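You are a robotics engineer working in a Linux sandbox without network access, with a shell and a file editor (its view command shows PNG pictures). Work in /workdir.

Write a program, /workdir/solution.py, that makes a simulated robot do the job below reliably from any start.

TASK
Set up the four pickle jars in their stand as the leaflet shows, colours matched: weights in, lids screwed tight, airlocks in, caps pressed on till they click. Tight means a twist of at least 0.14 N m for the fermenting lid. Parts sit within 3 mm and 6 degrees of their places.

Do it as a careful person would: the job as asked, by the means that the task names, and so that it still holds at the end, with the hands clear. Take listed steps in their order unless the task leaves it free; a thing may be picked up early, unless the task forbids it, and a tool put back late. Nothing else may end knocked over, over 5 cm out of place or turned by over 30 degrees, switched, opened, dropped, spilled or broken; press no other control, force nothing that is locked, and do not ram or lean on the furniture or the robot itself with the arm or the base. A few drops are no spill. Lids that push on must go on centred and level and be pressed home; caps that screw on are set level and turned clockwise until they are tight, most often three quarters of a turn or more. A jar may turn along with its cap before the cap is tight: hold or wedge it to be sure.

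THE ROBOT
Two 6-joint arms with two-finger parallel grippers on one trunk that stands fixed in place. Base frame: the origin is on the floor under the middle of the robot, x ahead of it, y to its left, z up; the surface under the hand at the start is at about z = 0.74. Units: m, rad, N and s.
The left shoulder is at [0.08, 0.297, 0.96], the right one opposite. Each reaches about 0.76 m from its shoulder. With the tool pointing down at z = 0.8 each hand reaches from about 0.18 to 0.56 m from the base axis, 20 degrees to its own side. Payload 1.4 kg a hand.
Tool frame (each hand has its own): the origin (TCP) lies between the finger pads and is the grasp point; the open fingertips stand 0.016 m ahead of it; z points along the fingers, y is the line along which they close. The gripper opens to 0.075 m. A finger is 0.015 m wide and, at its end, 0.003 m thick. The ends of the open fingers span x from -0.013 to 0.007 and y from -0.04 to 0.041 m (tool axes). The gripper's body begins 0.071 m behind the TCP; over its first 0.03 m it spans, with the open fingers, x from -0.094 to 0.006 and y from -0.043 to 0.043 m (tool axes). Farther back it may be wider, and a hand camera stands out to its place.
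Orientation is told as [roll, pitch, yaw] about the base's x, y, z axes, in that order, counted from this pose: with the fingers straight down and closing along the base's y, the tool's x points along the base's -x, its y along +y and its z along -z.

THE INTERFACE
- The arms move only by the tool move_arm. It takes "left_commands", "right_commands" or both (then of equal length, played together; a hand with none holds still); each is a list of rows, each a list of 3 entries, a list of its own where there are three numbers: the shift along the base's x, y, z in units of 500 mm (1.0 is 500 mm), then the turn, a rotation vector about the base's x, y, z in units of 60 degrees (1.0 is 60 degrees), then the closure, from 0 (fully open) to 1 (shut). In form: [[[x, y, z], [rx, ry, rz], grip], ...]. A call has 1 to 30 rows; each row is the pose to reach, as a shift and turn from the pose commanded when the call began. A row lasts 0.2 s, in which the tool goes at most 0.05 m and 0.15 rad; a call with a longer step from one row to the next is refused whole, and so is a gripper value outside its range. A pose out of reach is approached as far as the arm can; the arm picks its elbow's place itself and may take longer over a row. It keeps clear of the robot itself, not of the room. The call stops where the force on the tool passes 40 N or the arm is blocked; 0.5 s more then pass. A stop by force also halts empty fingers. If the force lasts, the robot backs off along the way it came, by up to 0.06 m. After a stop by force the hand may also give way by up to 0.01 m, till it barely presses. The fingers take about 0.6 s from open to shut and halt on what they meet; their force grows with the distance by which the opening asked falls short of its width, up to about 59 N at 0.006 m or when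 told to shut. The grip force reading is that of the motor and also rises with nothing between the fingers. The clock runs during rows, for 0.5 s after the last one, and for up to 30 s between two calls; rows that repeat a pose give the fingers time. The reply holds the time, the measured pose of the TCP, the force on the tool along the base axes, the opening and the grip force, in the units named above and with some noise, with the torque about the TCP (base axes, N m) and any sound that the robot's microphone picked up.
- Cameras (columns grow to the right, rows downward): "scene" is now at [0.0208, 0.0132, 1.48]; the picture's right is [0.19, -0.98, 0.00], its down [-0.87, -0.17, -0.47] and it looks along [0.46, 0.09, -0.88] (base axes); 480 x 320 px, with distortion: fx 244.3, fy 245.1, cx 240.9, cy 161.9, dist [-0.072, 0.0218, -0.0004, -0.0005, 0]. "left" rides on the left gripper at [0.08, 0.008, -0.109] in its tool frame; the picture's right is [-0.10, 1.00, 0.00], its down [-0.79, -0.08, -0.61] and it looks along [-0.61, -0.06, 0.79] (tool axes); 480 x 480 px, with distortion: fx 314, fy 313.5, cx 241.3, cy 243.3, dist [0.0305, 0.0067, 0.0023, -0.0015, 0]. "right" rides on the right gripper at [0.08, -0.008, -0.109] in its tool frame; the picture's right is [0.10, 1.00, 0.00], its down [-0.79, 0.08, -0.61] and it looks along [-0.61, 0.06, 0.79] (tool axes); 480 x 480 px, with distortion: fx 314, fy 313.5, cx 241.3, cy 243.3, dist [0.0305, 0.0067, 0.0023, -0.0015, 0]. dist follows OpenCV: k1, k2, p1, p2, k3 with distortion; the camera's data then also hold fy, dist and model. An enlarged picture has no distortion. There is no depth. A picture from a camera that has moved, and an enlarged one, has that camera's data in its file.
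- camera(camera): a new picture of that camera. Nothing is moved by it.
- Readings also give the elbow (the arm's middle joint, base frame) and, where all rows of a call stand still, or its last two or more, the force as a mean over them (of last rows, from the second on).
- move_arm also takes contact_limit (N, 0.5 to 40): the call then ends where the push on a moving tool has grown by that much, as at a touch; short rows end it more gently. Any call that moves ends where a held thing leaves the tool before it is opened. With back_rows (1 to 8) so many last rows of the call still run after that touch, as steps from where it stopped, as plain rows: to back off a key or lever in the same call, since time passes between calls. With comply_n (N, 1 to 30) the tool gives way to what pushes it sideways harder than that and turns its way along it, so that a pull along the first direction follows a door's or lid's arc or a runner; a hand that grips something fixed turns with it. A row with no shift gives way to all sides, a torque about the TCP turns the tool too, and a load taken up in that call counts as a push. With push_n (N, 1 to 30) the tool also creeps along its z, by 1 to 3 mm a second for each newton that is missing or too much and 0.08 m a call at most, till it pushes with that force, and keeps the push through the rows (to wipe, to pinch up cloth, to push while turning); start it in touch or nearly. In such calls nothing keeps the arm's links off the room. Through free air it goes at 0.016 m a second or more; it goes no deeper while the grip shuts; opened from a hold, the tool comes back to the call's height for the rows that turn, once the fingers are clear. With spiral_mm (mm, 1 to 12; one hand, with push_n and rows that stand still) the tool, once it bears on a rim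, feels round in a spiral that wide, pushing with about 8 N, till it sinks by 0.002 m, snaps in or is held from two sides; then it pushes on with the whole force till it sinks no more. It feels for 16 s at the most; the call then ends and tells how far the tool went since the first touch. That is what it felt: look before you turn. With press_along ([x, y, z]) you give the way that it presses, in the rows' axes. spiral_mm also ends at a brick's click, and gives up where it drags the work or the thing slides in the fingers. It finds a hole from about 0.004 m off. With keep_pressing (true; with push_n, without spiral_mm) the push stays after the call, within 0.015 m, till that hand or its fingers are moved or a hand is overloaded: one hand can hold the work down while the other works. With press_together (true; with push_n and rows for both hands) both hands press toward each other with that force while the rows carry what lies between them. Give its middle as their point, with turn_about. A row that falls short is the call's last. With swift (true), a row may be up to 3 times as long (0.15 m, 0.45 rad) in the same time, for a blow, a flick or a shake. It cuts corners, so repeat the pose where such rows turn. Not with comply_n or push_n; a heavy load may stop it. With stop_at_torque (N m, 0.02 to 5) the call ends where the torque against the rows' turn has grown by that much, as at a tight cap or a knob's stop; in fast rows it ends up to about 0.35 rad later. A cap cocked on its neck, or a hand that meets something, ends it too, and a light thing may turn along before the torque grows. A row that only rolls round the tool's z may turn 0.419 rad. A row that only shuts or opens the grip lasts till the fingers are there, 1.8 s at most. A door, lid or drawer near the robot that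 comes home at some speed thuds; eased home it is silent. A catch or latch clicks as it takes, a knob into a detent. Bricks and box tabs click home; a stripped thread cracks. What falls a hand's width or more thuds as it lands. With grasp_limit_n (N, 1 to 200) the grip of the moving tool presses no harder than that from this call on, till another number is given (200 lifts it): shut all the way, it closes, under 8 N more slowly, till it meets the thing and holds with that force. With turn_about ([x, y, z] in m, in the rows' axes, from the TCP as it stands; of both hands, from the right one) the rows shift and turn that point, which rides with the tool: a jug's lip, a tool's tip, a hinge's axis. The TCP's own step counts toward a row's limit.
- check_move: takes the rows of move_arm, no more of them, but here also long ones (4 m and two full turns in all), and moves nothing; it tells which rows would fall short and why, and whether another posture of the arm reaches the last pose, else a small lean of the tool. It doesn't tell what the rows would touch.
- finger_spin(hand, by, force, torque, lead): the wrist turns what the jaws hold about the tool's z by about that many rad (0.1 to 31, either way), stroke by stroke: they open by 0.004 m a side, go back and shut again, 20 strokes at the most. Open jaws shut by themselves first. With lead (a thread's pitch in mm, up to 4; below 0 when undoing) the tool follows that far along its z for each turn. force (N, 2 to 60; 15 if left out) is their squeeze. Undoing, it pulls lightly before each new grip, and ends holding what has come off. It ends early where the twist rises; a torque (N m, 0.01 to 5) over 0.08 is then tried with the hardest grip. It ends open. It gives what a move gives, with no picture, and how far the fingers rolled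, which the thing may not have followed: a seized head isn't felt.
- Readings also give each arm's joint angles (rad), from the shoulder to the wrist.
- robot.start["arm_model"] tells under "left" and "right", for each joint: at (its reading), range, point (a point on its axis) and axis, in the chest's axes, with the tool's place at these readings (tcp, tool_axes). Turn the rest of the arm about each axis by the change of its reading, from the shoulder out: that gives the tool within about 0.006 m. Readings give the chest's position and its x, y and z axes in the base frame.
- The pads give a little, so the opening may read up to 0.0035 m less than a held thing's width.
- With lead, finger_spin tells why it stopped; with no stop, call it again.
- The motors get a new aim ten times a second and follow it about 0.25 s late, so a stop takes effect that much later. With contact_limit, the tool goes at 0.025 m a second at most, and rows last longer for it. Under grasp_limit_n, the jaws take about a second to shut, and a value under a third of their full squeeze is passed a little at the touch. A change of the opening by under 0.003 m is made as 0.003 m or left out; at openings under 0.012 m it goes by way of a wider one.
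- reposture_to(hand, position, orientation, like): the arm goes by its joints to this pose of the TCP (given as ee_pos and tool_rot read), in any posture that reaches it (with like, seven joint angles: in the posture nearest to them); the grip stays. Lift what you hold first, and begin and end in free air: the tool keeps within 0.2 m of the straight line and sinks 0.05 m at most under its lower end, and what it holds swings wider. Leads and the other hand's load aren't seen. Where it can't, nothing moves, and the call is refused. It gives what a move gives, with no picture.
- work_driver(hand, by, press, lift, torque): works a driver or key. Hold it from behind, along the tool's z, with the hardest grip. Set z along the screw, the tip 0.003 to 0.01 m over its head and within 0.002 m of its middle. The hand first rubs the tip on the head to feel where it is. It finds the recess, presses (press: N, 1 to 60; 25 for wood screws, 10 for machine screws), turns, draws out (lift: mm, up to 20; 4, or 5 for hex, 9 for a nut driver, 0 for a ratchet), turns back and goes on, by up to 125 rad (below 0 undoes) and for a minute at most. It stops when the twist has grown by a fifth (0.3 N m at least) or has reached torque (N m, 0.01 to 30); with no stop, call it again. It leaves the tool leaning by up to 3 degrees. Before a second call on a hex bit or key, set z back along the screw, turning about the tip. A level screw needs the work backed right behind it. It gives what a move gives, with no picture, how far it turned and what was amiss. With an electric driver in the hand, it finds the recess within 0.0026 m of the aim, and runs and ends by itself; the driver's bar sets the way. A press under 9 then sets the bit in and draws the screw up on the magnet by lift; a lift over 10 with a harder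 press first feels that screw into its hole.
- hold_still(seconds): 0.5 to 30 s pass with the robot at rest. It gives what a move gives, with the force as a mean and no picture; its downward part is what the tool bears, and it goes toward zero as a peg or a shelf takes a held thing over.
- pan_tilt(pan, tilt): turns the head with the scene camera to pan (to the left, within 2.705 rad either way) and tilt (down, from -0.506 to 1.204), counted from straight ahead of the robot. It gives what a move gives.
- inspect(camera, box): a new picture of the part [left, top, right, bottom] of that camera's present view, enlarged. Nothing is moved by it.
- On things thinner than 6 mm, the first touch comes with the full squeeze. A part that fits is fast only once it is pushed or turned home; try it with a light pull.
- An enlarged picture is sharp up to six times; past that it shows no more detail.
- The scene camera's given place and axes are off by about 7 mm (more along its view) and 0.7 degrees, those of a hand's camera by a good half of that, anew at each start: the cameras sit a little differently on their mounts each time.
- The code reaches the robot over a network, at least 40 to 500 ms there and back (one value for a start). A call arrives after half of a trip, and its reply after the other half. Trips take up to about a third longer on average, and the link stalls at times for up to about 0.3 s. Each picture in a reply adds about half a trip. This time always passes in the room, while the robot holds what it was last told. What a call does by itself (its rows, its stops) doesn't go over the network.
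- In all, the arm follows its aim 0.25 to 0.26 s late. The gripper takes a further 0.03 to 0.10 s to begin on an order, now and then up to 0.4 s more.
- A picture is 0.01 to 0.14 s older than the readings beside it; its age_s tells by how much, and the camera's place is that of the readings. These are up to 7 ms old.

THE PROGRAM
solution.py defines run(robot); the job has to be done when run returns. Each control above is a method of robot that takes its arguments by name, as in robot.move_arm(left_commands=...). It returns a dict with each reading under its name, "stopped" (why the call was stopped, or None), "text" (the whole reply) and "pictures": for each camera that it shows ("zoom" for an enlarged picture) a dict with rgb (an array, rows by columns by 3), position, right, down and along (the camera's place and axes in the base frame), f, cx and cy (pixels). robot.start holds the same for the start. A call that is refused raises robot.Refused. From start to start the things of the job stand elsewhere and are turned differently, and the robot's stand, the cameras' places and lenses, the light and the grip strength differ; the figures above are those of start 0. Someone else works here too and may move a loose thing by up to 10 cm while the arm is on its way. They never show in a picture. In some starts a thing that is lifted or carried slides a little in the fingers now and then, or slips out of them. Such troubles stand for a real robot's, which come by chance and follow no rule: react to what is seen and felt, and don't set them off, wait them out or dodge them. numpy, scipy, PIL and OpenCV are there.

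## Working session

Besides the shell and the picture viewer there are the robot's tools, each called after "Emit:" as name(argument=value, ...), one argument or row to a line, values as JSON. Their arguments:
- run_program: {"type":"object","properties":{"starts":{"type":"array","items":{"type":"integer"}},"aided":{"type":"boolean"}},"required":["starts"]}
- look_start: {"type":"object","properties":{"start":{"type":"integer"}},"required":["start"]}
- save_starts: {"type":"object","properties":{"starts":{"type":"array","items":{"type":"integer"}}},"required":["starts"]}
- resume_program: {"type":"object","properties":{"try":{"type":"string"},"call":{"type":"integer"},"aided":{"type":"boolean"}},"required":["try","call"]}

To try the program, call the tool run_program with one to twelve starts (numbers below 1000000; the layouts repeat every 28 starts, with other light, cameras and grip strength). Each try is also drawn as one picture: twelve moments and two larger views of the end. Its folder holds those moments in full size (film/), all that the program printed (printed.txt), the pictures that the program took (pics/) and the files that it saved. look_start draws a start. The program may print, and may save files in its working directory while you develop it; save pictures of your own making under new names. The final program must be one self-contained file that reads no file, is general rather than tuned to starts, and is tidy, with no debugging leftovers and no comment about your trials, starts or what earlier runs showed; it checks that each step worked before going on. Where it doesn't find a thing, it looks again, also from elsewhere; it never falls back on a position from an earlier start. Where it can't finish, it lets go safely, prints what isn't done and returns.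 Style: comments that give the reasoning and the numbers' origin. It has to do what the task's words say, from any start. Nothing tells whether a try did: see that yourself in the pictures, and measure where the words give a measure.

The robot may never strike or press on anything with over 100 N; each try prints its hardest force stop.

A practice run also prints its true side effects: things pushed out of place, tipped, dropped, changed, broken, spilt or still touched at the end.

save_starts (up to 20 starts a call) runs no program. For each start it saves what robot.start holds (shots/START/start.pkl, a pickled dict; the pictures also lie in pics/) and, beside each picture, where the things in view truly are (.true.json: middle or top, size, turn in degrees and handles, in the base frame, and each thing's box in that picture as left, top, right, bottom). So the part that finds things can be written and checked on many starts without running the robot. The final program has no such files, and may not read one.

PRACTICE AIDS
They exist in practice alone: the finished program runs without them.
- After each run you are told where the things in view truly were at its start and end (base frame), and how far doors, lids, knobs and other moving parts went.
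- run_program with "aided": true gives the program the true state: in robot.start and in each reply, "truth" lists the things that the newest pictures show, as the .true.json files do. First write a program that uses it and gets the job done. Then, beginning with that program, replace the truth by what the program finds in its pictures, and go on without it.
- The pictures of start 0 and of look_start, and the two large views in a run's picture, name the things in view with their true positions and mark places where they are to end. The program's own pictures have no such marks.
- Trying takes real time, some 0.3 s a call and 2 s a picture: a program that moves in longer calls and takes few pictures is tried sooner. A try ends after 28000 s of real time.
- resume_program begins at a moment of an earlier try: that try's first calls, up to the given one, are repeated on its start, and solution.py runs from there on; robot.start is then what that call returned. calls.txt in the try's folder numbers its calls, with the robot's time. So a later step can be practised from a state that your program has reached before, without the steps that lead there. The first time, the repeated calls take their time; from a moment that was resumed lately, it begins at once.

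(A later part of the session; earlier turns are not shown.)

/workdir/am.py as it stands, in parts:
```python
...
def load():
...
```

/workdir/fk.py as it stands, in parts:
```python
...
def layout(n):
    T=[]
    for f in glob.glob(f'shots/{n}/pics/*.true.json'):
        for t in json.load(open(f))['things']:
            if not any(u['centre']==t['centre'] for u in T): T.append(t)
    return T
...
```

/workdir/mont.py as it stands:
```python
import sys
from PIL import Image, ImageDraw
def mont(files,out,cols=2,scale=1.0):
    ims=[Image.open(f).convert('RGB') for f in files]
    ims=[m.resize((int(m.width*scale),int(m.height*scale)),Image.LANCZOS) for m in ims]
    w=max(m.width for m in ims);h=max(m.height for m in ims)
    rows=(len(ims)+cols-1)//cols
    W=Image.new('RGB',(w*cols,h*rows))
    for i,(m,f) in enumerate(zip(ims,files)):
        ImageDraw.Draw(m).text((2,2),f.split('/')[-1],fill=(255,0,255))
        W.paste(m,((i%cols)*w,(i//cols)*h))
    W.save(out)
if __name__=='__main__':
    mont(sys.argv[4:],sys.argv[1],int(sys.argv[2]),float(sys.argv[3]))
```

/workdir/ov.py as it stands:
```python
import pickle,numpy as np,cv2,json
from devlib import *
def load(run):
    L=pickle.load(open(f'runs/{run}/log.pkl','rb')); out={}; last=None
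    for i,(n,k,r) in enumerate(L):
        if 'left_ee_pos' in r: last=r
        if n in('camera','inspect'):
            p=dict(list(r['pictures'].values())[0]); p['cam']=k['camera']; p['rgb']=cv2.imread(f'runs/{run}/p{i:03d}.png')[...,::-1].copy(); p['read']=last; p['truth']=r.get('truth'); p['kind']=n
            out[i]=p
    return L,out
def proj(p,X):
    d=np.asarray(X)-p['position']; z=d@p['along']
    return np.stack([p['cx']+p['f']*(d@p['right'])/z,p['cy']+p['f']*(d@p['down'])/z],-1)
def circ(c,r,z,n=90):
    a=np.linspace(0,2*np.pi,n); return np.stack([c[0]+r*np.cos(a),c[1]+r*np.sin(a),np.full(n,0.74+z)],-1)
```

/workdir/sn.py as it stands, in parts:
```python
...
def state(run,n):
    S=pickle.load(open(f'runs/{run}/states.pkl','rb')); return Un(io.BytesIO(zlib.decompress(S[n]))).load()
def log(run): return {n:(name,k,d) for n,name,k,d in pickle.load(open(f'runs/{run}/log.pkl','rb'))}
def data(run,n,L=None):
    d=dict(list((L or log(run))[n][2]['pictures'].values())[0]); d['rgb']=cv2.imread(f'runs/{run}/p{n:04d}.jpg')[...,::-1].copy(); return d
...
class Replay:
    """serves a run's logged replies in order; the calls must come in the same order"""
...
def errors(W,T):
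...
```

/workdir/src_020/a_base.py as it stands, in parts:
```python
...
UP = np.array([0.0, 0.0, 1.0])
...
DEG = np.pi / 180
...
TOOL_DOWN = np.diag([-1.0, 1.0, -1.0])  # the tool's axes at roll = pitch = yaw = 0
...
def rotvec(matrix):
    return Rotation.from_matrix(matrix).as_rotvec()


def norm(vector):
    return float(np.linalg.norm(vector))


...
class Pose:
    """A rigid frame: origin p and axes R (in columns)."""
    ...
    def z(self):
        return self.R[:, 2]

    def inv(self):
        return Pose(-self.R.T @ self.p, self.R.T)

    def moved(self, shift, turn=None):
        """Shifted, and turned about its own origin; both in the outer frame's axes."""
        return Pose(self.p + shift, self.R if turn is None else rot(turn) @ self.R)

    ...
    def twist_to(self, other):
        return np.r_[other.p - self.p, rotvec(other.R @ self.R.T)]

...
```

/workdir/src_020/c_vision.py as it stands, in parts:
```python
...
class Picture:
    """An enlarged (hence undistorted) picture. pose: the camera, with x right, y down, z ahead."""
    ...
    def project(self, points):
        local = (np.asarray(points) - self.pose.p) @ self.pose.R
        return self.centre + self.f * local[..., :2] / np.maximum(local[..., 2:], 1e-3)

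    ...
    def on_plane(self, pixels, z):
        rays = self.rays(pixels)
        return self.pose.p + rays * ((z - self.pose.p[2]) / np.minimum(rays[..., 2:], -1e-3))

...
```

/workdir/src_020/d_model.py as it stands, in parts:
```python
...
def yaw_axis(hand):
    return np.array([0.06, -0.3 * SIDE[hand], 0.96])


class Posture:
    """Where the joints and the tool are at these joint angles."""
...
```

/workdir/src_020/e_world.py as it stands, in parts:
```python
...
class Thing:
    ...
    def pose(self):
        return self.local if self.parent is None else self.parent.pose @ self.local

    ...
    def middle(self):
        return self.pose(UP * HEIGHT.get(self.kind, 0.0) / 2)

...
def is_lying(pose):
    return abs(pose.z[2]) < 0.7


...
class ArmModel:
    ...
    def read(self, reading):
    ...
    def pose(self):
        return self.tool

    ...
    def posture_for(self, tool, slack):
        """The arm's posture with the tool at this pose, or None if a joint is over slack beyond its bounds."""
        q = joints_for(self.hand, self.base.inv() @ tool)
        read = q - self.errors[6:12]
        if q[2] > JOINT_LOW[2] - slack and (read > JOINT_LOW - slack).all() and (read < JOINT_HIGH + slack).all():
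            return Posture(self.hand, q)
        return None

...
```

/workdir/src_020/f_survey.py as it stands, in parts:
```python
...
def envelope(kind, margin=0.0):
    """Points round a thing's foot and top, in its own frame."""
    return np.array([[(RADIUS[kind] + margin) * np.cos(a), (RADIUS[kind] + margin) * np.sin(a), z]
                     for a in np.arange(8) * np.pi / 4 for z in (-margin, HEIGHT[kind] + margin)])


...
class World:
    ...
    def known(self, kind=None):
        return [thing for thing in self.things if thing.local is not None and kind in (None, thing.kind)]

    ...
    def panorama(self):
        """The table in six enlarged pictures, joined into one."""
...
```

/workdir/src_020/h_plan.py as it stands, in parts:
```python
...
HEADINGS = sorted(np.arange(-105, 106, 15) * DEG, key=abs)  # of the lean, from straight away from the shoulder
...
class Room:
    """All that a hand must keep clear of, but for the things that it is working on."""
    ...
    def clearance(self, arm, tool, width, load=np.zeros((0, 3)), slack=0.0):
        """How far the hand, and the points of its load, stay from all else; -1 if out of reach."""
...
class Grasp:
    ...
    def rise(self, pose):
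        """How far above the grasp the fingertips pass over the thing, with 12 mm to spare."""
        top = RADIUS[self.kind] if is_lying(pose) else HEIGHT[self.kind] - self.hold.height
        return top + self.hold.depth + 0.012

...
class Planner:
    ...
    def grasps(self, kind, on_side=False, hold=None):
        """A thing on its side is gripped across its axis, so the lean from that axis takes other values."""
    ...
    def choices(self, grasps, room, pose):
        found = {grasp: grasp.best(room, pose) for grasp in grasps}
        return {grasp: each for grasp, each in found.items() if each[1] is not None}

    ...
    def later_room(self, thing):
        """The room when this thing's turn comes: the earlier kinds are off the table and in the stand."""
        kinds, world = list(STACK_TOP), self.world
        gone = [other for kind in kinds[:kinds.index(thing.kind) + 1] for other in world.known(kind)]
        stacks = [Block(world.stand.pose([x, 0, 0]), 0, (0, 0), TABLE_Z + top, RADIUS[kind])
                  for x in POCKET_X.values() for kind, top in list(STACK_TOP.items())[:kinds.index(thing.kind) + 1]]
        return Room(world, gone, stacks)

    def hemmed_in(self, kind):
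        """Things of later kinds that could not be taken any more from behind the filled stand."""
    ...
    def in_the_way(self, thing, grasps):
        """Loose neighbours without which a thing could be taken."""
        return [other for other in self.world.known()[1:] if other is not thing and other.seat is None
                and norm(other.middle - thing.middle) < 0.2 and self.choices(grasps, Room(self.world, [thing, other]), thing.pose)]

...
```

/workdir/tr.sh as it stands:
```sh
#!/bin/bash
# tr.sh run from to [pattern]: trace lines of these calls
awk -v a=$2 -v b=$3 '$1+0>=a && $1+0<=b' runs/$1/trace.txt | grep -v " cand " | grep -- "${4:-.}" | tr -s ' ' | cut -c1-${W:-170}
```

```bash
cd /workdir; python3 - <<'E'
from fk import *
for t in layout(4): print(t['name'],t['centre'],t['size'])
for n in (36,124,761,769):
    j=state('020_start4',n); print(n,[ (t.pose.p.round(3),t.seat) for t in j.world.known('airlock')])
E
grep -n "cand airlock\|review airlock" runs/020_start4/trace.txt | head -40 | tr -s ' '| cut -c1-140; ls runs/020_start4 | head -20
```

```text
pickle stand [0.488, 0.044, 0.753] [0.37, 0.101, 0.027]
fermenting cabbage jar [0.55, -0.207, 0.787] [0.056, 0.056, 0.095]
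pickling weight [0.339, 0.252, 0.751] [0.043, 0.043, 0.023]
airlock [0.535, 0.298, 0.777] [0.03, 0.03, 0.074]
fermenting radish jar [0.536, 0.391, 0.787] [0.056, 0.056, 0.095]
pickling weight [0.401, 0.467, 0.751] [0.043, 0.043, 0.023]
airlock [0.799, 0.426, 0.777] [0.03, 0.03, 0.074]
fermenting carrot jar [0.568, -0.36, 0.787] [0.056, 0.056, 0.095]
pickling weight [0.526, 0.585, 0.751] [0.043, 0.043, 0.023]
airlock [0.631, 0.216, 0.777] [0.03, 0.03, 0.074]
fermenting beetroot jar [0.721, 0.29, 0.787] [0.056, 0.056, 0.095]
pickling weight [0.41, 0.362, 0.751] [0.043, 0.043, 0.023]
airlock [0.364, 0.544, 0.777] [0.03, 0.03, 0.074]
fermenting lid [0.642, -0.046, 0.753] [0.06, 0.06, 0.026]
airlock cap [0.646, -0.237, 0.746] [0.036, 0.036, 0.013]
fermenting lid [0.343, -0.149, 0.753] [0.06, 0.06, 0.026]
36 [(array([0.888, 0.474, 0.755]), None), (array([0.807, 0.434, 0.74 ]), None), (array([0.544, 0.304, 0.74 ]), None), (array([0.641, 0.222, 0.74 ]), None)]
124 [(array([0.894, 0.452, 0.755]), None), (array([0.807, 0.434, 0.74 ]), None), (array([0.544, 0.303, 0.74 ]), None), (array([0.641, 0.222, 0.74 ]), None)]
761 [(array([0.883, 0.463, 0.755]), None), (array([0.808, 0.435, 0.74 ]), None), (array([0.527, 0.181, 0.847]), 'green'), (array([0.512, 0.092, 0.848]), 'red')]
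769 [(array([0.883, 0.463, 0.755]), None), (array([0.808, 0.435, 0.74 ]), None), (array([0.527, 0.181, 0.847]), 'green'), (array([0.512, 0.092, 0.848]), 'red')]
25:10 cand airlock None 0.68 0.48 [0.641 0.2228 0.74 ] False 4
26:10 cand airlock None 0.67 0.48 [0.544 0.3037 0.74 ] False 3
27:10 cand airlock None 0.65 0.48 [0.808 0.4344 0.74 ] False 2
28:10 cand airlock None 0.58 0.48 [0.89 0.4813 0.755 ] True 1
29:10 cand airlock None 0.58 0.48 [0.8913 0.4804 0.755 ] True 0
30:10 cand airlock None 0.57 0.48 [0.6263 0.217 0.755 ] True 0
31:10 cand airlock None 0.55 0.48 [0.5281 0.2937 0.755 ] True 0
32:10 cand airlock None 0.54 0.48 [0.6478 0.2311 0.755 ] True 0
33:10 cand airlock None 0.53 0.48 [0.61 0.3454 0.755 ] True 0
34:10 cand airlock None 0.52 0.48 [0.3714 0.5476 0.74 ] False 0
35:10 cand airlock None 0.42 0.48 [0.3746 0.5592 0.755 ] True 0
36:10 cand airlock None 0.31 0.48 [ 0.5894 -0.3993 0.755 ] True 0
241:36 review airlock [0.8885 0.4737 0.755 ] 0.67
242:36 review airlock [0.8073 0.4339 0.74 ] 0.65
243:36 review airlock [0.5444 0.3035 0.74 ] 0.68
244:36 review airlock [0.6408 0.2224 0.74 ] 0.7
calls.txt
film
film.png
log.pkl
p0004.jpg
p0005.jpg
p0006.jpg
p0007.jpg
p0008.jpg
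p0009.jpg
p0010.jpg
p0012.jpg
p0014.jpg
p0016.jpg
p0018.jpg
p0020.jpg
p0022.jpg
p0025.jpg
p0027.jpg
p0029.jpg
```

View /workdir/shots/4/pics/000_scene.png

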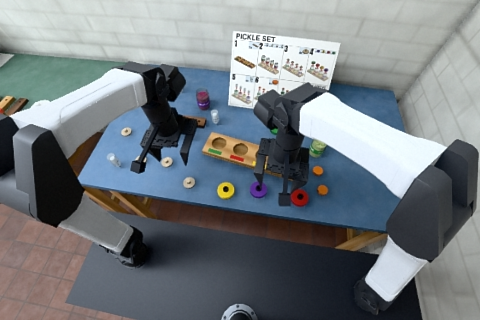

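```bash
cd /workdir; cat > pan.py <<'E'
"""pan.py RUN N : rebuild the panorama whose first tile is call N, draw known things from the next snapshot"""
from sn import *
def pano(run,n,snap=None):
    S=sorted(pickle.load(open(f'runs/{run}/states.pkl','rb')))
    j=state(run,snap or next((s for s in S if s>=n),S[-1])); W=j.world; L=log(run)
    W.robot=Replay(run,n-1); W.read(next(L[i][2] for i in range(n,0,-1) if 'left_ee_pos' in L[i][2]))
    return j,W.panorama()
def draw(W,pic):
    im=pic.rgb.copy()
    for t in W.known()[1:]:
        cv2.polylines(im,[cv2.convexHull(pic.project(t.pose(envelope(t.kind,0.004))).astype(np.int32))],True,(255,0,255),1)
    return im
if __name__=='__main__':
    j,p=pano(sys.argv[1],int(sys.argv[2])); im=draw(j.world,p)
    if len(sys.argv)>3:
        l,t,r,b=map(int,sys.argv[3:7]); im=im[t:b,l:r]
    cv2.imwrite('/tmp/pan.png',im[...,::-1])
E
python3 pan.py 020_start4 5 100 0 1000 560
```

```text
(no output)
```

View /tmp/pan.png

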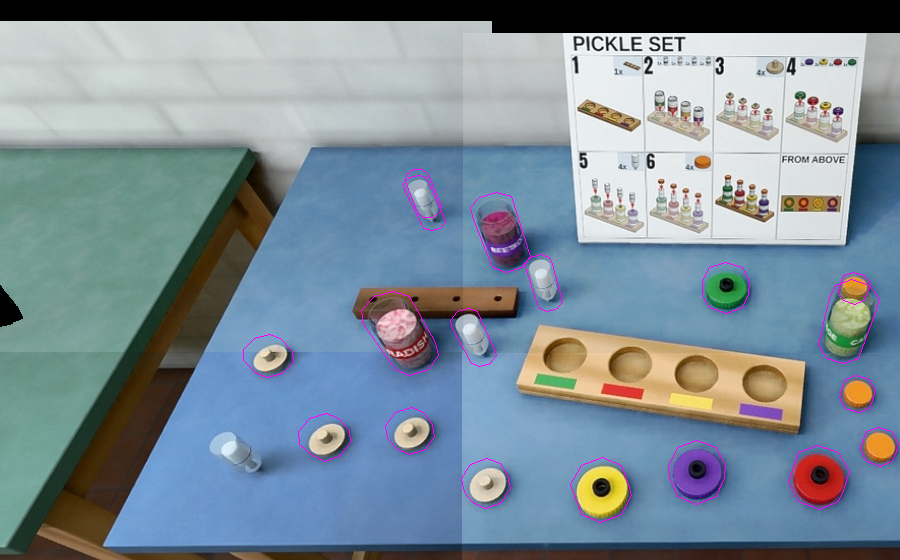

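```bash
cd /workdir; cat > why.py <<'E'
"""why.py RUN SNAP kind : for each loose thing, best clearance by grasp"""
from sn import *
j=state(sys.argv[1],int(sys.argv[2])); W=j.world
for h,a in W.arms.items(): print(h,'base',(a.base(yaw_axis(h))-yaw_axis(h)).round(4),'errs',(a.errors[3:12]/DEG).round(1))
print('rack',W.rack and (W.rack.middle.round(3),W.rack.half.round(3),round(W.rack.heading/DEG)),'stand',W.stand.pose.p.round(3))
for t in W.known(sys.argv[3]):
    if t.seat: continue
    print(t,t.pose.p.round(3),t.pose.z.round(2),{h:round(norm((t.pose.p-a.base(yaw_axis(h)))[:2]),3) for h,a in W.arms.items()})
    room=Room(W,[t])
    for g in j.planner.grasps(t.kind,is_lying(t.pose)):
        off=t.pose.p-yaw_axis(g.arm.hand); away=np.arctan2(off[1],off[0]); out=[]
        for turn in ([0] if is_lying(t.pose) else HEADINGS):
            tool=g.tool(t.pose,np.pi*(g.tilt<0) if is_lying(t.pose) else away+turn)
            c=room.clearance(g.arm,tool,g.hold.opening,slack=0.13)
            if c>-1: out.append((round(turn/DEG),round(c*1e3),round(g.arm.posture_for(tool,0.13).q[2],2),round(room.clearance(g.arm,tool.moved(UP*g.rise(t.pose)),g.hold.opening)*1e3),g.arm.posture_for(tool,0.0) is not None))
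        if out: print('  ',g,g.firm,out[:5])
E
python3 why.py 020_start4 769 airlock; python3 why.py 020_start8 283 weight; python3 why.py 020_start23 715 airlock; python3 pan.py 020_start8 284 200 60 1100 560;  cp /tmp/pan.png /tmp/pan8.png; python3 pan.py 020_start23 716 300 60 1200 560; python3 mont.py /tmp/m.png 1 0.9 /tmp/pan8.png /tmp/pan.png
```

```text
left base [-0.0055  0.0059  0.0026] errs [ 0.  -0.9  0.1 -0.1  0.6 -0.4 -2.9 -0.9 -0.7]
right base [ 0.0174 -0.0044  0.0014] errs [-0.2 -0.9 -0.1 -0.1  0.4  0.4  0.6 -2.8  3.2]
rack (array([0.626, 0.347]), array([0.147, 0.028]), 90) stand [0.505 0.047 0.741]
airlock [0.883 0.463 0.755] [-0.95 -0.31  0.  ] {'left': 0.843, 'right': 1.112}
airlock [0.808 0.435 0.74 ] [0. 0. 1.] {'left': 0.764, 'right': 1.039}
   left 75 False [(0, -1, np.float64(0.37), 3, False)]
left base [-0.0041  0.0043  0.001 ] errs [ 0.1 -1.1  0.  -0.2  0.8 -0.2 -0.9 -0.3  0. ]
right base [ 0.0174  0.0026 -0.0034] errs [-0.1 -1.5  0.   0.   1.1 -0.3  3.9 -0.7  1.3]
rack (array([0.618, 0.381]), array([0.029, 0.118]), 1) stand [0.524 0.045 0.74 ]
weight [0.761 0.351 0.74 ] [-0.  0.  1.] {'left': 0.707, 'right': 0.942}
   left 55 True [(0, -12, np.float64(0.58), 7, True), (-15, -16, np.float64(0.41), 7, False), (15, -16, np.float64(0.38), -1000, False)]
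   left 55 False [(0, -10, np.float64(0.62), 7, True), (-15, -13, np.float64(0.48), 7, True), (15, -13, np.float64(0.46), 7, True)]
left base [-0.0005 -0.0008  0.0023] errs [ 0.3 -0.7  0.2 -0.3  0.7 -0.6 -1.6 -3.3 -1.1]
right base [ 0.0096 -0.0041  0.0015] errs [ 0.2 -1.1 -0.1 -0.1  0.8  0.1  1.3  0.6  0.1]
rack (array([0.634, 0.299]), array([0.029, 0.117]), 2) stand [ 0.527 -0.017  0.74 ]
airlock [0.542 0.178 0.755] [0.78 0.63 0.  ] {'left': 0.498, 'right': 0.675}
   left 105 True [(0, -12, np.float64(0.69), 3, True)]
   left 120 True [(0, -9, np.float64(1.17), -3, True)]
   left 135 True [(0, -18, np.float64(1.45), -8, True)]
```

View /tmp/m.png

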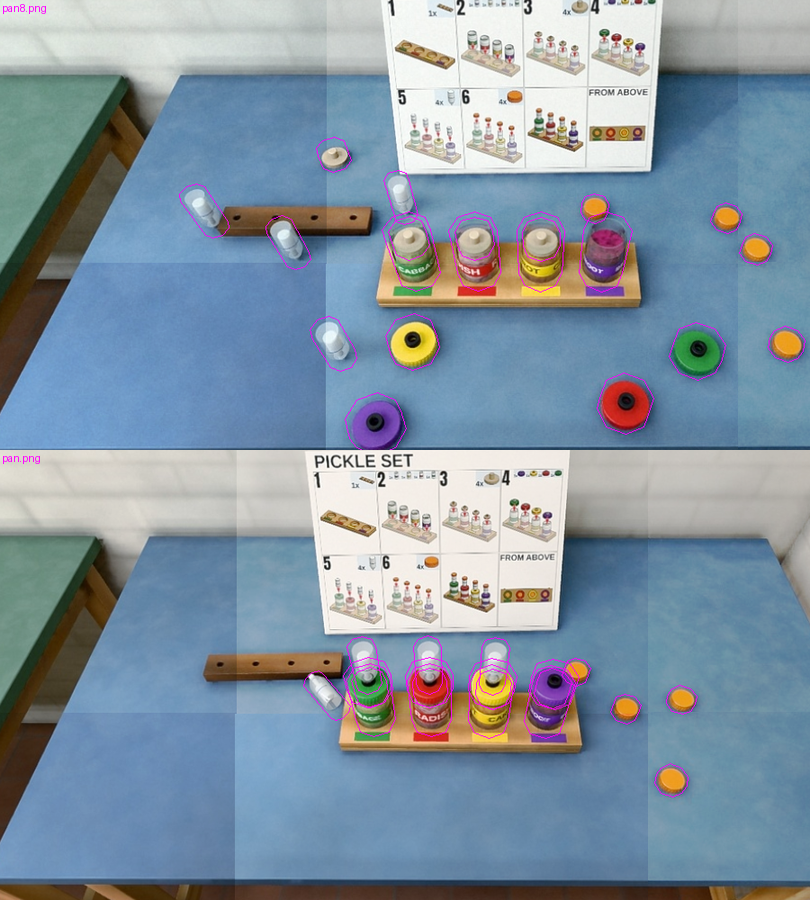

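```bash
cd /workdir; python3 - <<'E'
from sn import *
j=state('020_start23',36); W=j.world; P=j.planner
t=next(t for t in W.known('airlock') if is_lying(t.pose)); print(t.pose.p,t.pose.z)
G=P.grasps('airlock',True)
print('hemmed',[str(x) for x in P.hemmed_in('jar')], P.choices(G,Room(W,[t]),t.pose).keys(), P.choices(G,P.later_room(t),t.pose).keys())
print([(str(o),o.pose.p.round(3)) for o in W.known() if norm(o.middle-t.middle)<0.2])
print('in the way',[str(o) for o in P.in_the_way(t,G)])
E
python3 why.py 020_start23 36 airlock | grep -A4 "0.755"
W=150 ./tr.sh 020_start9 37 49 | grep -v "drive\|settled" | tail -22;  W=150 ./tr.sh 020_start9 252 259 | tail -18
```

```text
[0.5538 0.188  0.7551] [0.7939 0.6081 0.0003]
hemmed ['airlock'] dict_keys([]) dict_keys([])
[('red jar', array([0.424, 0.295, 0.74 ])), ('purple jar', array([0.519, 0.264, 0.74 ])), ('weight', array([0.421, 0.143, 0.74 ])), ('airlock', array([0.554, 0.188, 0.755])), ('airlock', array([0.645, 0.137, 0.74 ]))]
in the way []
airlock [0.554 0.188 0.755] [0.79 0.61 0.  ] {'left': 0.504, 'right': 0.69}
   left 105 True [(0, -16, np.float64(0.5), -1000, True)]
   left 120 True [(0, -18, np.float64(1.11), 8, True)]
   left 135 True [(0, -17, np.float64(1.43), -3, True)]
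airlock [0.448 0.374 0.74 ] [-0.  0.  1.] {'left': 0.393, 'right': 0.777}
38 right green jar 198 1.0 0.65 [ 4.3 0.2 -0.4 -0.2 -1.1 0. ]
38 right yellow jar 92 0.44 0.84 [ 1.7 -2.1 -0.4 -1.6 -2.3 -0. ]
39 scene green jar 187 1.0 0.68 [-0.6 1. 0.8 1.2 1.1 0. ]
39 scene stand 217 0.48 0.84 [-0.3 -0.3 0.1 0.1 -0.2 0. ]
39 scene red lid 87 0.38 0.86 [ 0.2 -0.5 0.1 -0. 0.2 -0. ]
39 scene yellow jar 23 0.14 0.37 [-0.5 -1.2 0. 0.4 -0.4 0. ]
39 scene cap 70 0.58 1.0 [ 0.2 0.1 0.1 -0.5 0.2 -0. ]
39 TRUTH green jar [-11.3 -16.4 0.5] z 0.787 tilt 0/0.1
42 right green jar 196 1.0 0.6 [ 1.5 -1.6 -0.8 0.2 -0.4 -0. ]
42 right yellow jar 18 0.09 0.87 [ 2. -2.9 0.5 -0. 0.2 0. ]
42 TRUTH green jar [-11.3 -16.5 0.5] z 0.787 tilt 0/0.1
46 right green jar 170 0.87 0.67 [ 1.3 0.6 -0.2 0.5 -0.8 -0. ]
46 right yellow jar 110 0.53 0.74 [ 2.8 -3.4 -0.4 -1.2 -1.2 -0. ]
46 TRUTH green jar [-10.7 -16.2 -0. ] z 0.817 tilt 0/0.5
48 right stand 196 0.5 0.74 [-1.9 1.1 0.3 0. -0.1 0.2]
48 right green jar 166 0.85 0.47 [-0.4 -0.3 -0.2 -0.2 0.4 0. ]
49 scene stand 250 0.62 0.74 [-0.2 -0.1 0.1 0. -0.1 -0.1]
49 scene green jar 137 0.64 0.53 [-0.6 -3.2 0.8 -2.4 1.1 -0.1]
49 scene green lid 18 0.08 1.0 [-1.1 -0.9 -0. -0. 0. 0. ]
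49 TRUTH stand [ -7.3 -17.8 0.6] z 0.753 tilt 0/0.3; green jar [-11.1 -18.4 -0.2] z 0.841 tilt 0/0.3
49 MISHAP the stand is not where it was
49 SNAP
256 TRUTH stand [ -7.9 -18.1 0.6] z 0.753 tilt 0/0.5; yellow jar [ -9.8 -18.4 0.7] z 0.798 tilt 0/0.3; weight [ -6.1 -19.3 -2.9] z 0.884 tilt 1/1.4
257 drive left 3 short [ 1. 2. -16. 1. 4. 2.] xyz [ 2.3 -1.9 4.2] F [ 6.7 -4.3 0.7] [ 0.03 0.11 -0.05] w 0.0129
258 left stand 139 0.62 0.65 [ 0.8 -0.7 2.5 -0.1 -0.4 -0.2]
258 left yellow jar 150 1.0 0.51 [ 1.3 -1.8 1.7 -0.4 -0. -0. ]
258 left weight 107 0.63 0.31 [-1.7 0.9 -2.2 1.6 -0. 0. ]
258 left purple jar 71 0.51 0.41 [ 0.7 0.3 0.4 0.2 -0. -0. ]
258 left weight 135 0.81 0.74 [ 0.7 0.6 0.5 -0.4 -0.4 0. ]
258 left red jar 167 1.0 0.59 [-0.3 0.1 0.4 -0.1 -0.5 -0. ]
258 left green jar 85 0.61 0.53 [-0.7 0. -0.3 -0.1 -0.2 -0. ]
259 scene stand 113 0.43 0.58 [-0. 0. 0.1 -0.1 -0.2 -0.1]
259 scene yellow jar 143 0.94 0.45 [-0.6 -0.5 -0.2 -0.7 0.3 0. ]
259 scene weight 69 0.43 0.39 [-2.2 2.1 -1.9 0. -0.9 -0. ]
259 scene purple jar 107 0.69 0.39 [-0.7 0.4 -0. 0.9 0.9 0. ]
259 scene red jar 173 1.0 0.49 [ 0.2 0. 0.1 0.1 -0.1 -0. ]
259 scene weight 87 0.62 0.58 [-0.2 -0. -0.1 -0.5 -0.7 -0. ]
259 TRUTH stand [ -7.9 -18.1 0.6] z 0.753 tilt 0/0.5; yellow jar [ -9.8 -18.5 0.6] z 0.798 tilt 0/0.4; weight [ -5.9 -20.8 1.1] z 0.858 tilt 2/1.1
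259 MISHAP the weight is not seen in the hand
259 SNAP
```

```bash
cd /workdir; cat src/c_vision.py | sed -n 60,171p; grep -n "^def " dv.py sn.py
```

```text
    def __init__(self, picture, kind, colour, pose, others, count=70):
        self.picture = picture
        eye = picture.pose.p
        distance = norm(pose.p - eye)
        spacing = 0.005 if kind == "stand" else 2 * np.pi * RADIUS[kind] / count
        spacing = max(spacing, 2.0 * distance / picture.f)
        points, tangents, tags = outline(kind, colour, pose.inv()(eye), spacing)
        world = pose(points)
        pixels = picture.project(world)
        along = picture.project(world + 1e-3 * tangents @ pose.R.T) - pixels
        normals = unit(along)[:, ::-1] * [1, -1]
        # Rays just either side of each point tell whether it is an edge, and of which colours.
        scene = [(kind, colour, pose)] + others
        step = normals * 1e-4 * picture.f / distance
        sides = np.vstack([pixels + step, pixels - step])
        behind = np.tile(picture.backdrop(picture.on_plane(pixels, TABLE_Z)), (2, 1))
        depth, seen = cast(eye, picture.rays(sides), scene, behind)
        n = len(points)
        change = (seen[:n] - seen[n:]) @ OPPONENT.T
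        size = np.linalg.norm(change, axis=1)
        free = np.maximum(depth[:n], depth[n:]) > np.linalg.norm(world - eye, axis=1) - 0.0015
        edge = free & (size > 12) & ((world - eye) @ picture.pose.z > 0.03)
        keep = edge & picture.shows(pixels)
        self.in_view = keep.sum() / max(edge.sum(), 1)
        self.points, self.tangents, self.tags = points[keep], tangents[keep], tags[keep]
        self.change, self.size = unit(change[keep]), size[keep]
        self.normals, self.pixels = normals[keep], pixels[keep]

    def __len__(self):
        return len(self.points)

    def strength(self, difference):
        """How well differences of colour (edges by places by 3) agree with the expected ones."""
        part = np.einsum("ijk,ik->ij", difference, self.change)
        cosine = part / (np.linalg.norm(difference, axis=2) + 1e-6)
        return np.maximum(part, 0) * np.clip((cosine - 0.3) / 0.5, 0, 1)

    def search(self, radius):
        """The shift (pixels, within radius) at which the picture suits these edges best; its score."""
        stride = int(np.clip(round(radius / 10), 1, 3))
        steps = np.arange(-int(radius / stride), int(radius / stride) + 1) * stride
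        shifts = np.stack(np.meshgrid(steps, steps), -1).reshape(-1, 2)
        shifts = shifts[np.hypot(*shifts.T) <= radius]
        at = self.pixels[:, None] + shifts
        across = self.normals[:, None] * (0.8 + stride)
        blur = 0.4 + 0.5 * stride
        strength = self.strength(self.picture.sample(at + across, blur) - self.picture.sample(at - across, blur))
        weight = np.sqrt(self.size)
        score = weight @ np.minimum(strength / (0.4 * self.size[:, None]), 1) / weight.sum()
        best = np.argmax(score)
        return shifts[best].astype(float), float(score[best])

    def measure(self, pose, span):
        """For each edge: its offset along its normal (pixels), a weight, and the change of that
        offset with a twist of the thing."""
        picture = self.picture
        world = pose(self.points)
        pixels = picture.project(world)
        offsets = np.arange(-span - 1.5, span + 1.6, 0.5)
        at = pixels[:, None] + offsets[:, None] * self.normals[:, None]
        profile = picture.sample(at, 0.8)
        strength = self.strength(profile[:, 4:] - profile[:, :-4])
        offsets = offsets[2:-2]
        middle = strength[:, 1:-1]
        peaks = np.where((middle >= strength[:, :-2]) & (middle > strength[:, 2:]), middle, 0)
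        best = np.argmax(peaks * np.exp(-0.5 * (offsets[1:-1] / span) ** 2), 1)
        row = np.arange(len(self))
        a, b, c = (strength[row, best + i] for i in range(3))
        offset = offsets[best + 1] + 0.25 * (a - c) / np.minimum(a - 2 * b + c, -1e-6)
        peak = peaks[row, best]
        weight = np.clip((peak - 0.04 * self.size - 1.5) / 15, 0, 1) * picture.shows(pixels)
        local = (world - picture.pose.p) @ picture.pose.R
        slope = np.c_[self.normals, -(self.normals * local[:, :2]).sum(1) / local[:, 2]]
        slope = slope * (picture.f / local[:, 2:]) @ picture.pose.R.T
        return np.where(weight > 0, offset, 0), weight, np.c_[slope, np.cross(world - pose.p, slope)]


class Fit:
    """A thing's pose as a picture shows it. prior: the covariance of a twist from the guess."""

    def __init__(self, picture, kind, colour, guess, others, prior, radius):
        self.pose, self.score, self.support, self.count = guess, 0.0, 0.0, 0
        self.information, self.pull = np.zeros((6, 6)), np.zeros(6)
        edges = Edges(picture, kind, colour, guess, others)
        self.in_view = edges.in_view
        if len(edges) < 12:
            return
        firmness = np.linalg.inv(prior + 1e-12 * np.eye(6))
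        shift, self.score = edges.search(radius)
        slopes = edges.measure(guess, 1)[2]
        self.step(guess, firmness, edges.normals @ shift, np.full(len(edges), 0.2), slopes)
        coarse = max(3.0, 0.002 * picture.f / norm(guess.p - picture.pose.p))
        for i, span in enumerate((1.5 * coarse, coarse, coarse, 2.5, 2.0, 2.0)):
            if i in (0, 3):
                edges = Edges(picture, kind, colour, self.pose, others)
                if len(edges) < 12:
                    return
            offset, weight, slopes = edges.measure(self.pose, span)
            robust = weight / (1 + (offset / (0.4 * span)) ** 2)
            self.step(guess, firmness, offset, robust, slopes)
        self.edges, self.offset, self.weight = edges, offset, weight
        self.count, self.in_view = len(edges), edges.in_view
        self.score = edges.search(1.5)[1]
        self.support = float(np.mean((weight > 0.15) & (np.abs(offset) < 1.2)))

    def step(self, guess, firmness, offset, weight, slopes):
        self.information = slopes.T @ (slopes * weight[:, None])
        pull = slopes.T @ (offset * weight)
        twist = np.linalg.solve(self.information + firmness, pull - firmness @ guess.twist_to(self.pose))
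        self.pose = self.pose.nudged(twist)
        self.pull = pull - self.information @ twist
dv.py:5:def trace(*a):
dv.py:11:def kind_of(t):
dv.py:19:def truth_scene(T):
dv.py:28:def draw(pic,fits,scale=2,im=None):
sn.py:7:def state(run,n):
sn.py:9:def log(run): return {n:(name,k,d) for n,name,k,d in pickle.load(open(f'runs/{run}/log.pkl','rb'))}
sn.py:10:def data(run,n,L=None):
sn.py:30:def truth(L):
sn.py:36:def errors(W,T):
```

```bash
cd /workdir; python3 mont.py /tmp/m.png 2 0.75 runs/020_start9/p0048.jpg runs/020_start9/p0049.jpg runs/020_start9/p0258.jpg runs/020_start9/p0259.jpg; python3 -c "
import cv2; print(cv2.imread('/tmp/m.png').shape)"
```

```text
(720, 720, 3)
```

View /tmp/m.png

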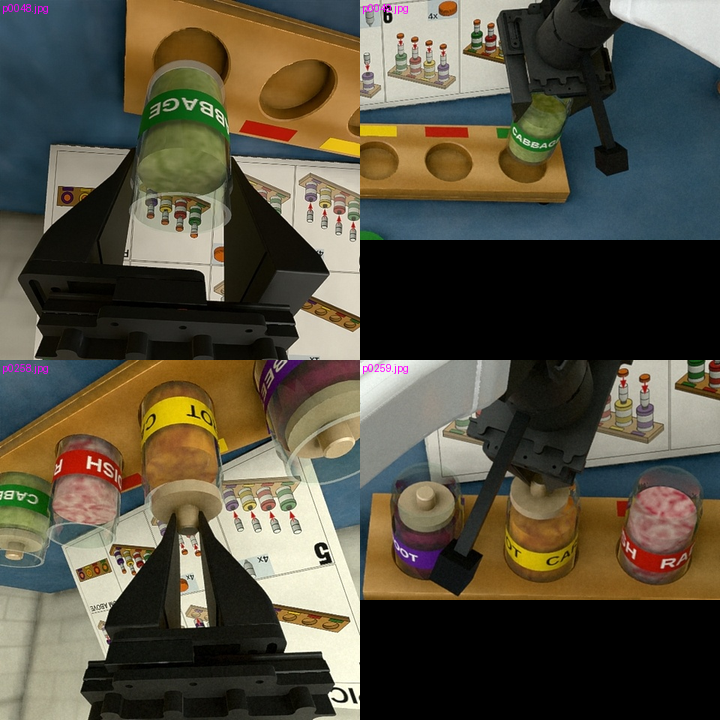

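```bash
cd /workdir; W=150 ./tr.sh 020_start9 489 660 "REP\|PLAN\|MISHAP\|STOP\|LOST\|missing" | cut -c1-130 | head -70; W=200 ./tr.sh 020_start9 640 644 | tail -22
```

```text
489 REP seated purple lid [-0.1 0.1 5.3] 0.2
489 PLAN screw left 40 29
503 REP turn 45 10.0 0.11 [-1.9 1. 1. ]
504 REP turn 90 10.0 0.06 [-2.4 1.4 -0.6]
505 REP turn 135 10.0 0.02 [-1.3 0.9 -0.3]
513 REP turn 180 10.0 0.05 [-2.7 0.6 -0.9]
514 REP turn 225 10.0 0.03 [-2.7 1.2 -1.7]
515 REP turn 270 10.0 0.01 [-1.4 0.6 -1.5]
522 REP turn 315 10.0 0.05 [-2. 1. -1.7]
523 REP turn 360 10.0 0.05 [-2.4 1. -3. ]
524 REP turn 405 10.0 0.06 [-0.4 1.3 -2.8]
531 REP turn 450 10.0 0.16 [-1.6 1.3 -2.9]
532 STOP stopped in row 7 (left hand): the arm was blocked; the commanded pose is now the measured one 0.0585 [-1. 1.7 4.5]
532 MISHAP the left arm was stopped: stopped in row 7 (left hand): the arm was blocked; the commanded pose is now the measured one
544 LOST []
544 missing []
544 PLAN screw right 40 22
560 REP turn 45 10.0 0.22 [-3.9 0.3 -4.8]
561 STOP stopped in row 7 (right hand): the arm was blocked; the commanded pose is now the measured one 0.0581 [-1.5 -2.4 0.3]
561 MISHAP the right arm was stopped: stopped in row 7 (right hand): the arm was blocked; the commanded pose is now the measured o
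573 LOST []
573 missing []
573 PLAN screw left 50 30
589 REP turn 45 10.0 0.12 [-1.5 2. -3.9]
590 STOP stopped in row 7 (left hand): the arm was blocked; the commanded pose is now the measured one 0.0589 [-1.5 -0.1 1.5]
590 MISHAP the left arm was stopped: stopped in row 7 (left hand): the arm was blocked; the commanded pose is now the measured one
602 LOST []
602 missing []
602 PLAN screw left 30 13
613 REP turn 45 10.0 0.14 [-1.1 2.5 -3.9]
614 REP turn 60 20.5 0.27 [-4.9 3. -8.4]
622 REP turn 80 22.0 0.27 [ -5.2 2.1 -11.4]
627 REP seated purple lid [ 0.1 -0.4 0.3] 0.2
627 PLAN yellow lid [0.4334 0.0927 0.7399] yellow left 30 True 0.88 True
644 MISHAP the yellow jar is not where it was
652 LOST []
652 missing []
652 PLAN yellow lid [0.2673 0.4739 1.1447] yellow left 30 True 0.63 True
652 MISHAP the left arm finds no free way
658 LOST []
658 missing []
658 PLAN yellow lid [0.2673 0.4738 1.1447] yellow left 30 True 0.63 True
658 MISHAP the left arm finds no free way
641 scene yellow lid 103 0.44 0.7 [-6.1 1. -4.6 -2.7 -2.9 0. ]
641 scene purple lid 171 0.73 0.8 [-0.3 0.3 -0.2 0.9 -0.2 -0. ]
641 scene red lid 235 1.0 0.84 [ 0.5 -0.1 -0.1 0.2 -0.2 -0. ]
641 scene green lid 166 0.67 0.76 [-0. -0.6 -0.2 -0.1 1.6 0. ]
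641 TRUTH stand [ -7.8 -18.1 0.7] z 0.753 tilt 0/0.5; yellow jar [ -8.8 -18.3 0.8] z 0.798 tilt 0/0.5
642 drive left 2 short [ 1. 64. -113. 89. 2. 1.] xyz [-6. 3.7 -7. ] F [-1.8 2.6 3.8] [-0.12 0. 0.05] w 0.0585
643 left stand 114 0.59 0.07 [-3.5 -0.2 0.2 0. -0. -0.8]
643 left yellow jar 143 1.0 0.17 [ 0.3 -1.3 0.7 0.3 -0.3 -0. ]
643 left yellow lid 151 0.7 0.7 [ 7.5 -2.5 4.6 -7.9 -7. -0.1]
643 left purple lid 91 0.37 0.13 [-0.6 1.9 -1.2 0.1 0.1 0.1]
643 left red lid 75 0.54 0.15 [-1. -0.9 1.1 -0.1 -0.3 -0.1]
643 left weight 117 1.0 0.12 [-0.6 0.5 -0.9 0.1 0.2 0. ]
643 left red jar 96 1.0 0.06 [-0.8 -1. 0.6 0.4 -0.2 -0.1]
644 scene stand 76 0.32 0.64 [ 0. 0.1 0.1 0. -0.1 0. ]
644 scene yellow jar 155 0.99 0.42 [ 0.8 -0.9 0.2 -0.9 -0.3 0. ]
644 scene yellow lid 78 0.34 0.13 [ 0.2 -7.5 0.5 0.4 -0.6 -0. ]
644 scene purple lid 150 0.64 0.71 [-0. 0.3 0. 0.8 -0.2 -0. ]
644 scene red lid 237 1.0 0.82 [ 0.6 -0.1 -0.2 0.9 -0.3 0. ]
644 scene purple jar 119 0.98 0.54 [-1. 0.3 -0.2 0.7 1.1 -0. ]
644 TRUTH stand [ -7.8 -18.1 0.7] z 0.753 tilt 0/0.5; yellow jar [ -8.8 -18.3 -0.2] z 0.799 tilt 0/0.5
644 MISHAP the yellow jar is not where it was
644 SNAP
```

```bash
cd /workdir; grep -n "def record" -A6 dev.py; ls runs/020_start9 | grep -v jpg; python3 - <<'E'
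from sn import *
import glob
rows=[]
for run in sorted(glob.glob('runs/01[789]_*')+glob.glob('runs/020_*')):
    try: L=log(run[5:])
    except Exception as e: continue
    aim={}; prev=None
    for n in sorted(L):
        name,k,d=L[n]
        if name=='move_arm':
            h='left' if 'left_commands' in k else 'right'
            if d['stopped'] and 'blocked' in d['stopped']: print(run,n,d['stopped'][:22],len(k[h+'_commands']))
E
```

```text
53:def record(*a):
54-    RECORDS.append((Logged.me.n,) + a); pickle.dump(RECORDS, open('records.pkl', 'wb')) if len(RECORDS) % 10 == 0 else None
calls.txt
film
film.png
log.pkl
pics
printed.txt
records.pkl
solution.py
states.pkl
trace.txt
runs/017_start1 460 stopped in row 3 (left 3
runs/018_start1 361 stopped in row 2 (left 2
runs/018_start1 381 stopped in row 2 (left 2
runs/018_start1 394 stopped in row 3 (left 3
runs/020_start9 532 stopped in row 7 (left 7
runs/020_start9 561 stopped in row 7 (righ 7
runs/020_start9 590 stopped in row 7 (left 7
```

```bash
cd /workdir; python3 - <<'E'
from sn import *
import glob
out=[]
for run in sorted(glob.glob('runs/018_*')+glob.glob('runs/019_*')+glob.glob('runs/020_*')):
    try: L=log(run[5:]); R=pickle.load(open(run+'/records.pkl','rb'))
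    except Exception as e: continue
    for r in R:
        if r[1]!='from': continue
        n,_,hand,q0,path,cmds,load,push,free=r
        p=np.broadcast_to(push,len(path))[-1]
        if p<12 or n+1 not in L or L[n+1][0]!='move_arm': continue
        d=L[n+1][2]; 
        a,b=Posture(hand,path[-1]).tool,Posture(hand,cmds[-1]).tool; tw=a.twist_to(b)
        st=bool(d['stopped']); tilt=np.arccos(-a.z[2])/DEG
        out.append((round(norm(tw[:3]),3),round(norm(tw[3:]),2),run[5:],n+1,st,round(tilt),p,len(path),round(abs(path[-1][5]-q0[5])/DEG),((cmds[-1]-path[-1])*1e3).round().astype(int)))
out.sort(key=lambda x:-x[0])
for o in out:
    if o[4]: print(*o)
print()
for o in [o for o in out if not o[4]][:14]: print(*o)
E
```

```text
0.183 0.55 020_start9 561 True 46 20.5 6 17 [  3 160  92 297 -22   3]
0.18 0.56 020_start9 590 True 53 20.5 6 17 [ -5 118 103 340 -23 -10]
0.159 0.49 020_start9 532 True 43 20.5 6 18 [ -3 119 102 269 -11  -9]
0.138 0.44 018_start1 361 True 39 20.0 1 0 [  0 110  70 258  -5  -1]
0.12 0.27 018_start1 381 True 9 34.0 1 0 [  0 185  93 -10   0   1]
0.089 0.28 019_start1 903 True 22 18.0 1 0 [  0 113  69  96  10  -3]
0.073 0.23 019_start0 1186 True 18 18.0 1 0 [  0 101  64  60   3  -1]
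0.068 0.2 019_start1 861 True 18 16.0 1 0 [ 0 94 57 53 11 -3]

0.144 0.44 020_start8 474 False 34 22.0 5 20 [  3 131 103 204  37   8]
0.143 0.43 019_start1 634 False 26 25.0 9 19 [ -4 157 101 170  -1  -4]
0.137 0.39 019_start1 517 False 25 25.0 5 20 [  3 143 103 142  39  -4]
0.137 0.38 019_start1 626 False 26 23.5 5 20 [ -4 169  79 126  45  -3]
0.136 0.41 020_start23 522 False 29 22.0 5 19 [ -4 153  81 180  23  -3]
0.133 0.38 019_start1 625 False 26 22.0 5 19 [ -4 159  77 146  23  -4]
0.132 0.4 020_start9 614 False 33 20.5 6 14 [ -5 118  93 194   1  -7]
0.13 0.4 020_start9 622 False 32 22.0 8 22 [ -5 127  96 165 -65 -11]
0.129 0.37 020_start4 524 False 21 25.0 5 19 [  2 173  84 113 -26  10]
0.128 0.38 019_start1 624 False 27 22.0 8 19 [ -4 137  89 153   0  -5]
0.126 0.4 018_start1 360 False 40 18.0 1 0 [  0  99  64 235  -5  -1]
0.126 0.39 020_start23 521 False 30 20.5 6 19 [ -4 125  85 177 -11  -2]
0.126 0.38 020_start8 473 False 33 20.5 7 22 [  3 120  94 161  61  10]
0.125 0.41 020_start9 926 False 37 18.0 4 12 [ -4 133  73 206  27  -6]
```

```bash
cd /workdir; W=140 ./tr.sh 020_start9 635 641 | cut -c1-140| head -24; python3 mont.py /tmp/m.png 2 0.7 runs/020_start9/p0640.jpg runs/020_start9/p0641.jpg runs/020_start9/p0643.jpg runs/020_start9/p0644.jpg; python3 - <<'E'
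from sn import *
L=log('020_start9')
for n in range(637,643):
    d=L[n][2]
    if 'left_ee_pos' in d: print(n,L[n][0],d['left_joint angles'],d['left_ee_pos'])
E
```

```text
635 left yellow lid 188 1.0 0.89 [ 0.4 0.8 -0.5 -0.2 -0.2 0. ]
635 left stand 152 0.63 0.74 [-1. 1.9 0.4 -0.1 0.2 0. ]
635 left purple lid 0 0.0 0.0 [0. 0. 0. 0. 0. 0.]
635 left purple jar 49 0.35 0.93 [-0. 0.3 -0. 0. 0.3 0. ]
635 left yellow jar 0 0.0 0.0 [0. 0. 0. 0. 0. 0.]
635 left weight 0 0.0 0.0 [0. 0. 0. 0. 0. 0.]
635 left red lid 50 0.25 0.68 [ 0.1 -0. 0.3 -0.5 0.1 0. ]
635 TRUTH 
635 settled [ 1.1 -0.7 0.4 -0.2 -0.4 -0.1]
637 drive left 4 short [ 3. -4. -3. 1. 2. 0.] xyz [ 0.8 -1.6 2.2] F [-0.2 0.6 -1.9] [-0.03 -0.05 -0.02] w 0.0585
638 left yellow lid 121 0.64 0.8 [ 0.2 0.1 -0.3 0.4 -0.1 -0. ]
638 left stand 124 0.56 0.85 [-0.6 1.6 1.2 -0.1 -0.1 -0.4]
638 left purple lid 0 0.0 0.0 [0. 0. 0. 0. 0. 0.]
638 left purple jar 91 0.62 0.86 [ 0.2 -0.3 0.1 -0.2 -0.5 -0. ]
638 left yellow jar 0 0.0 0.0 [0. 0. 0. 0. 0. 0.]
638 left weight 0 0.0 0.0 [0. 0. 0. 0. 0. 0.]
638 left red lid 0 0.01 0.0 [0. 0. 0. 0. 0. 0.]
638 TRUTH 
639 drive left 14 short [ 0. 5. -36. 16. -1. -0.] xyz [ 2.1 -1.9 7.5] F [-5.4 4.2 -1.5] [-0.02 -0.05 0.03] w 0.0585
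640 left stand 121 0.64 0.7 [-1.4 -0.7 0.3 -0.1 0.1 -0.4]
640 left yellow jar 141 1.0 0.5 [-0.9 -0.9 0.5 0.2 -0.3 -0.1]
640 left yellow lid 120 0.64 0.67 [ 0.5 -0.8 -0.5 0.2 0.4 0. ]
640 left purple lid 119 0.5 0.98 [-0.6 -0.4 0.3 0.8 -0.5 -0. ]
640 left weight 0 0.0 0.0 [0. 0. 0. 0. 0. 0.]
637 move_arm [0.457, 0.51, 0.0, 2.058, 0.014, 1.546, 0.031] [0.4369, 0.1089, 0.7906]
639 move_arm [0.604, 1.052, 0.0, 0.628, 0.92, 1.41, -0.211] [0.5319, -0.0475, 0.8956]
642 move_arm [0.607, 1.211, 0.0, 0.335, 1.059, 1.414, -0.218] [0.5396, -0.054, 0.8905]
```

View /tmp/m.png

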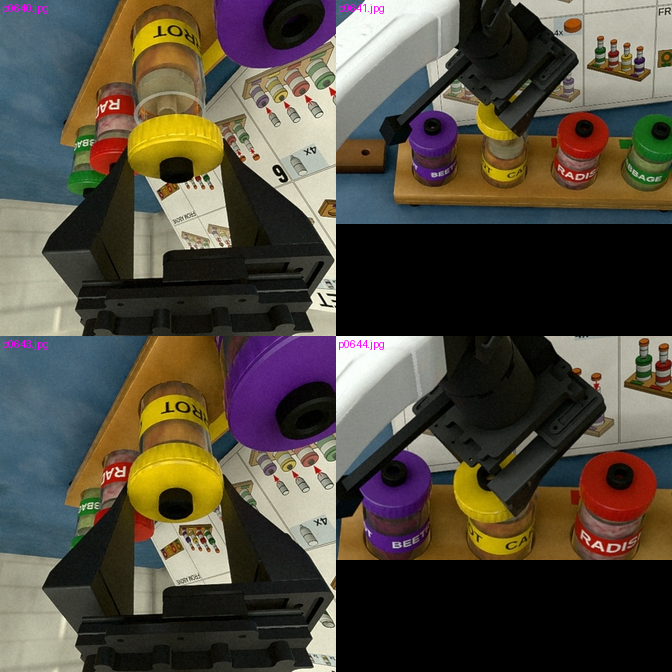

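```bash
cd /workdir; python3 - <<'E'
from pan import *
L=log('020_start9')
for n in (640,643):
    d=L[n][2]; p=Picture(data('020_start9',n,L)).told; r=next(L[i][2] for i in range(n,0,-1) if 'left_ee_pos' in L[i][2] and L[i][0]=='move_arm')
    R=Rotation.from_euler('xyz',r['left_tool_rot']).as_matrix()@TOOL_DOWN
    m=Pose(r['left_ee_pos'],R).inv()@p; print(n,m.p.round(4),(rotvec(m.R)/DEG).round(2),list(d.keys()),d['pictures']['zoom'].get('age_s'))
for run,n in (('020_start8',284),('020_start23',716),('020_start4',762)):
    j,p=pano(run,n); W=j.world; m=W.rack.middle
    for dy in (-0.057,0.0,0.057):
        a,b=p.project(np.array([[m[0]+0.06,m[1]+dy,0.75],[m[0]-0.06,m[1]+dy,0.75]])); s=np.linspace(0,1,240)[:,None]; px=a+(b-a)*s
        c=cv2.remap(p.rgb.astype(np.float32),px[None].astype(np.float32),None,cv2.INTER_LINEAR)[0]
        brown=np.flatnonzero(c[:,0]>c[:,2]); i0,i1=brown[0],brown[-1]
        g=np.diff(cv2.GaussianBlur(c[:,:1],(0,0),2)[:,0]); k=i0+25+np.argmin(g[i0+25:i1-12])
        near=p.on_plane(px[i1],0.74); hs=np.arange(0.005,0.04,0.0005); h=hs[np.argmin([abs(p.on_plane(px[k],0.74+h)[0]-near[0]) for h in hs])]
        print(run,'near',near[0].round(4),'h',h.round(4),'far',p.on_plane(px[i0],0.74+h)[0].round(4),'block',(m[0]-min(W.rack.half)).round(3),(m[0]+min(W.rack.half)).round(3))
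E
```

```text
640 [ 0.0805  0.0076 -0.1089] [-28.54 -31.5   91.7 ] ['stopped', 'text', '1.02 times; it has an f, cx and cy of its own', 'truth', 'pictures'] 0.029
643 [ 0.081   0.0079 -0.1085] [-28.42 -31.41  91.78] ['stopped', 'text', '1.02 times; it has an f, cx and cy of its own', 'truth', 'pictures'] 0.035
020_start8 near 0.6005 h 0.0155 far 0.6438 block 0.589 0.646
020_start8 near 0.6094 h 0.0115 far 0.6477 block 0.589 0.646
020_start8 near 0.5985 h 0.017 far 0.6426 block 0.589 0.646
020_start23 near 0.6189 h 0.016 far 0.6627 block 0.605 0.664
020_start23 near 0.6159 h 0.0175 far 0.6604 block 0.605 0.664
020_start23 near 0.6139 h 0.0185 far 0.658 block 0.605 0.664Traceback (most recent call last):
  File "<stdin>", line 8, in <module>
  File "/workdir/pan.py", line 7, in pano
    return j,W.panorama()
             ~~~~~~~~~~^^
  File "/workdir/src/f_survey.py", line 177, in panorama
    data = self.enlarge(head, [left, top, left + 162, top + 110])
  File "/workdir/src/f_survey.py", line 134, in enlarge
    return self.robot.inspect(camera=camera.hand, box=box)["pictures"]["zoom"]
           ~~~~~~~~~~~~~~~~~~^^^^^^^^^^^^^^^^^^^^^^^^^^^^^
  File "/workdir/sn.py", line 26, in call
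    nm,kk,d=s.L[s.n]; assert nm==name,(s.n,nm,name)
                             ^^^^^^^^
AssertionError: (762, 'move_arm', 'inspect')
```

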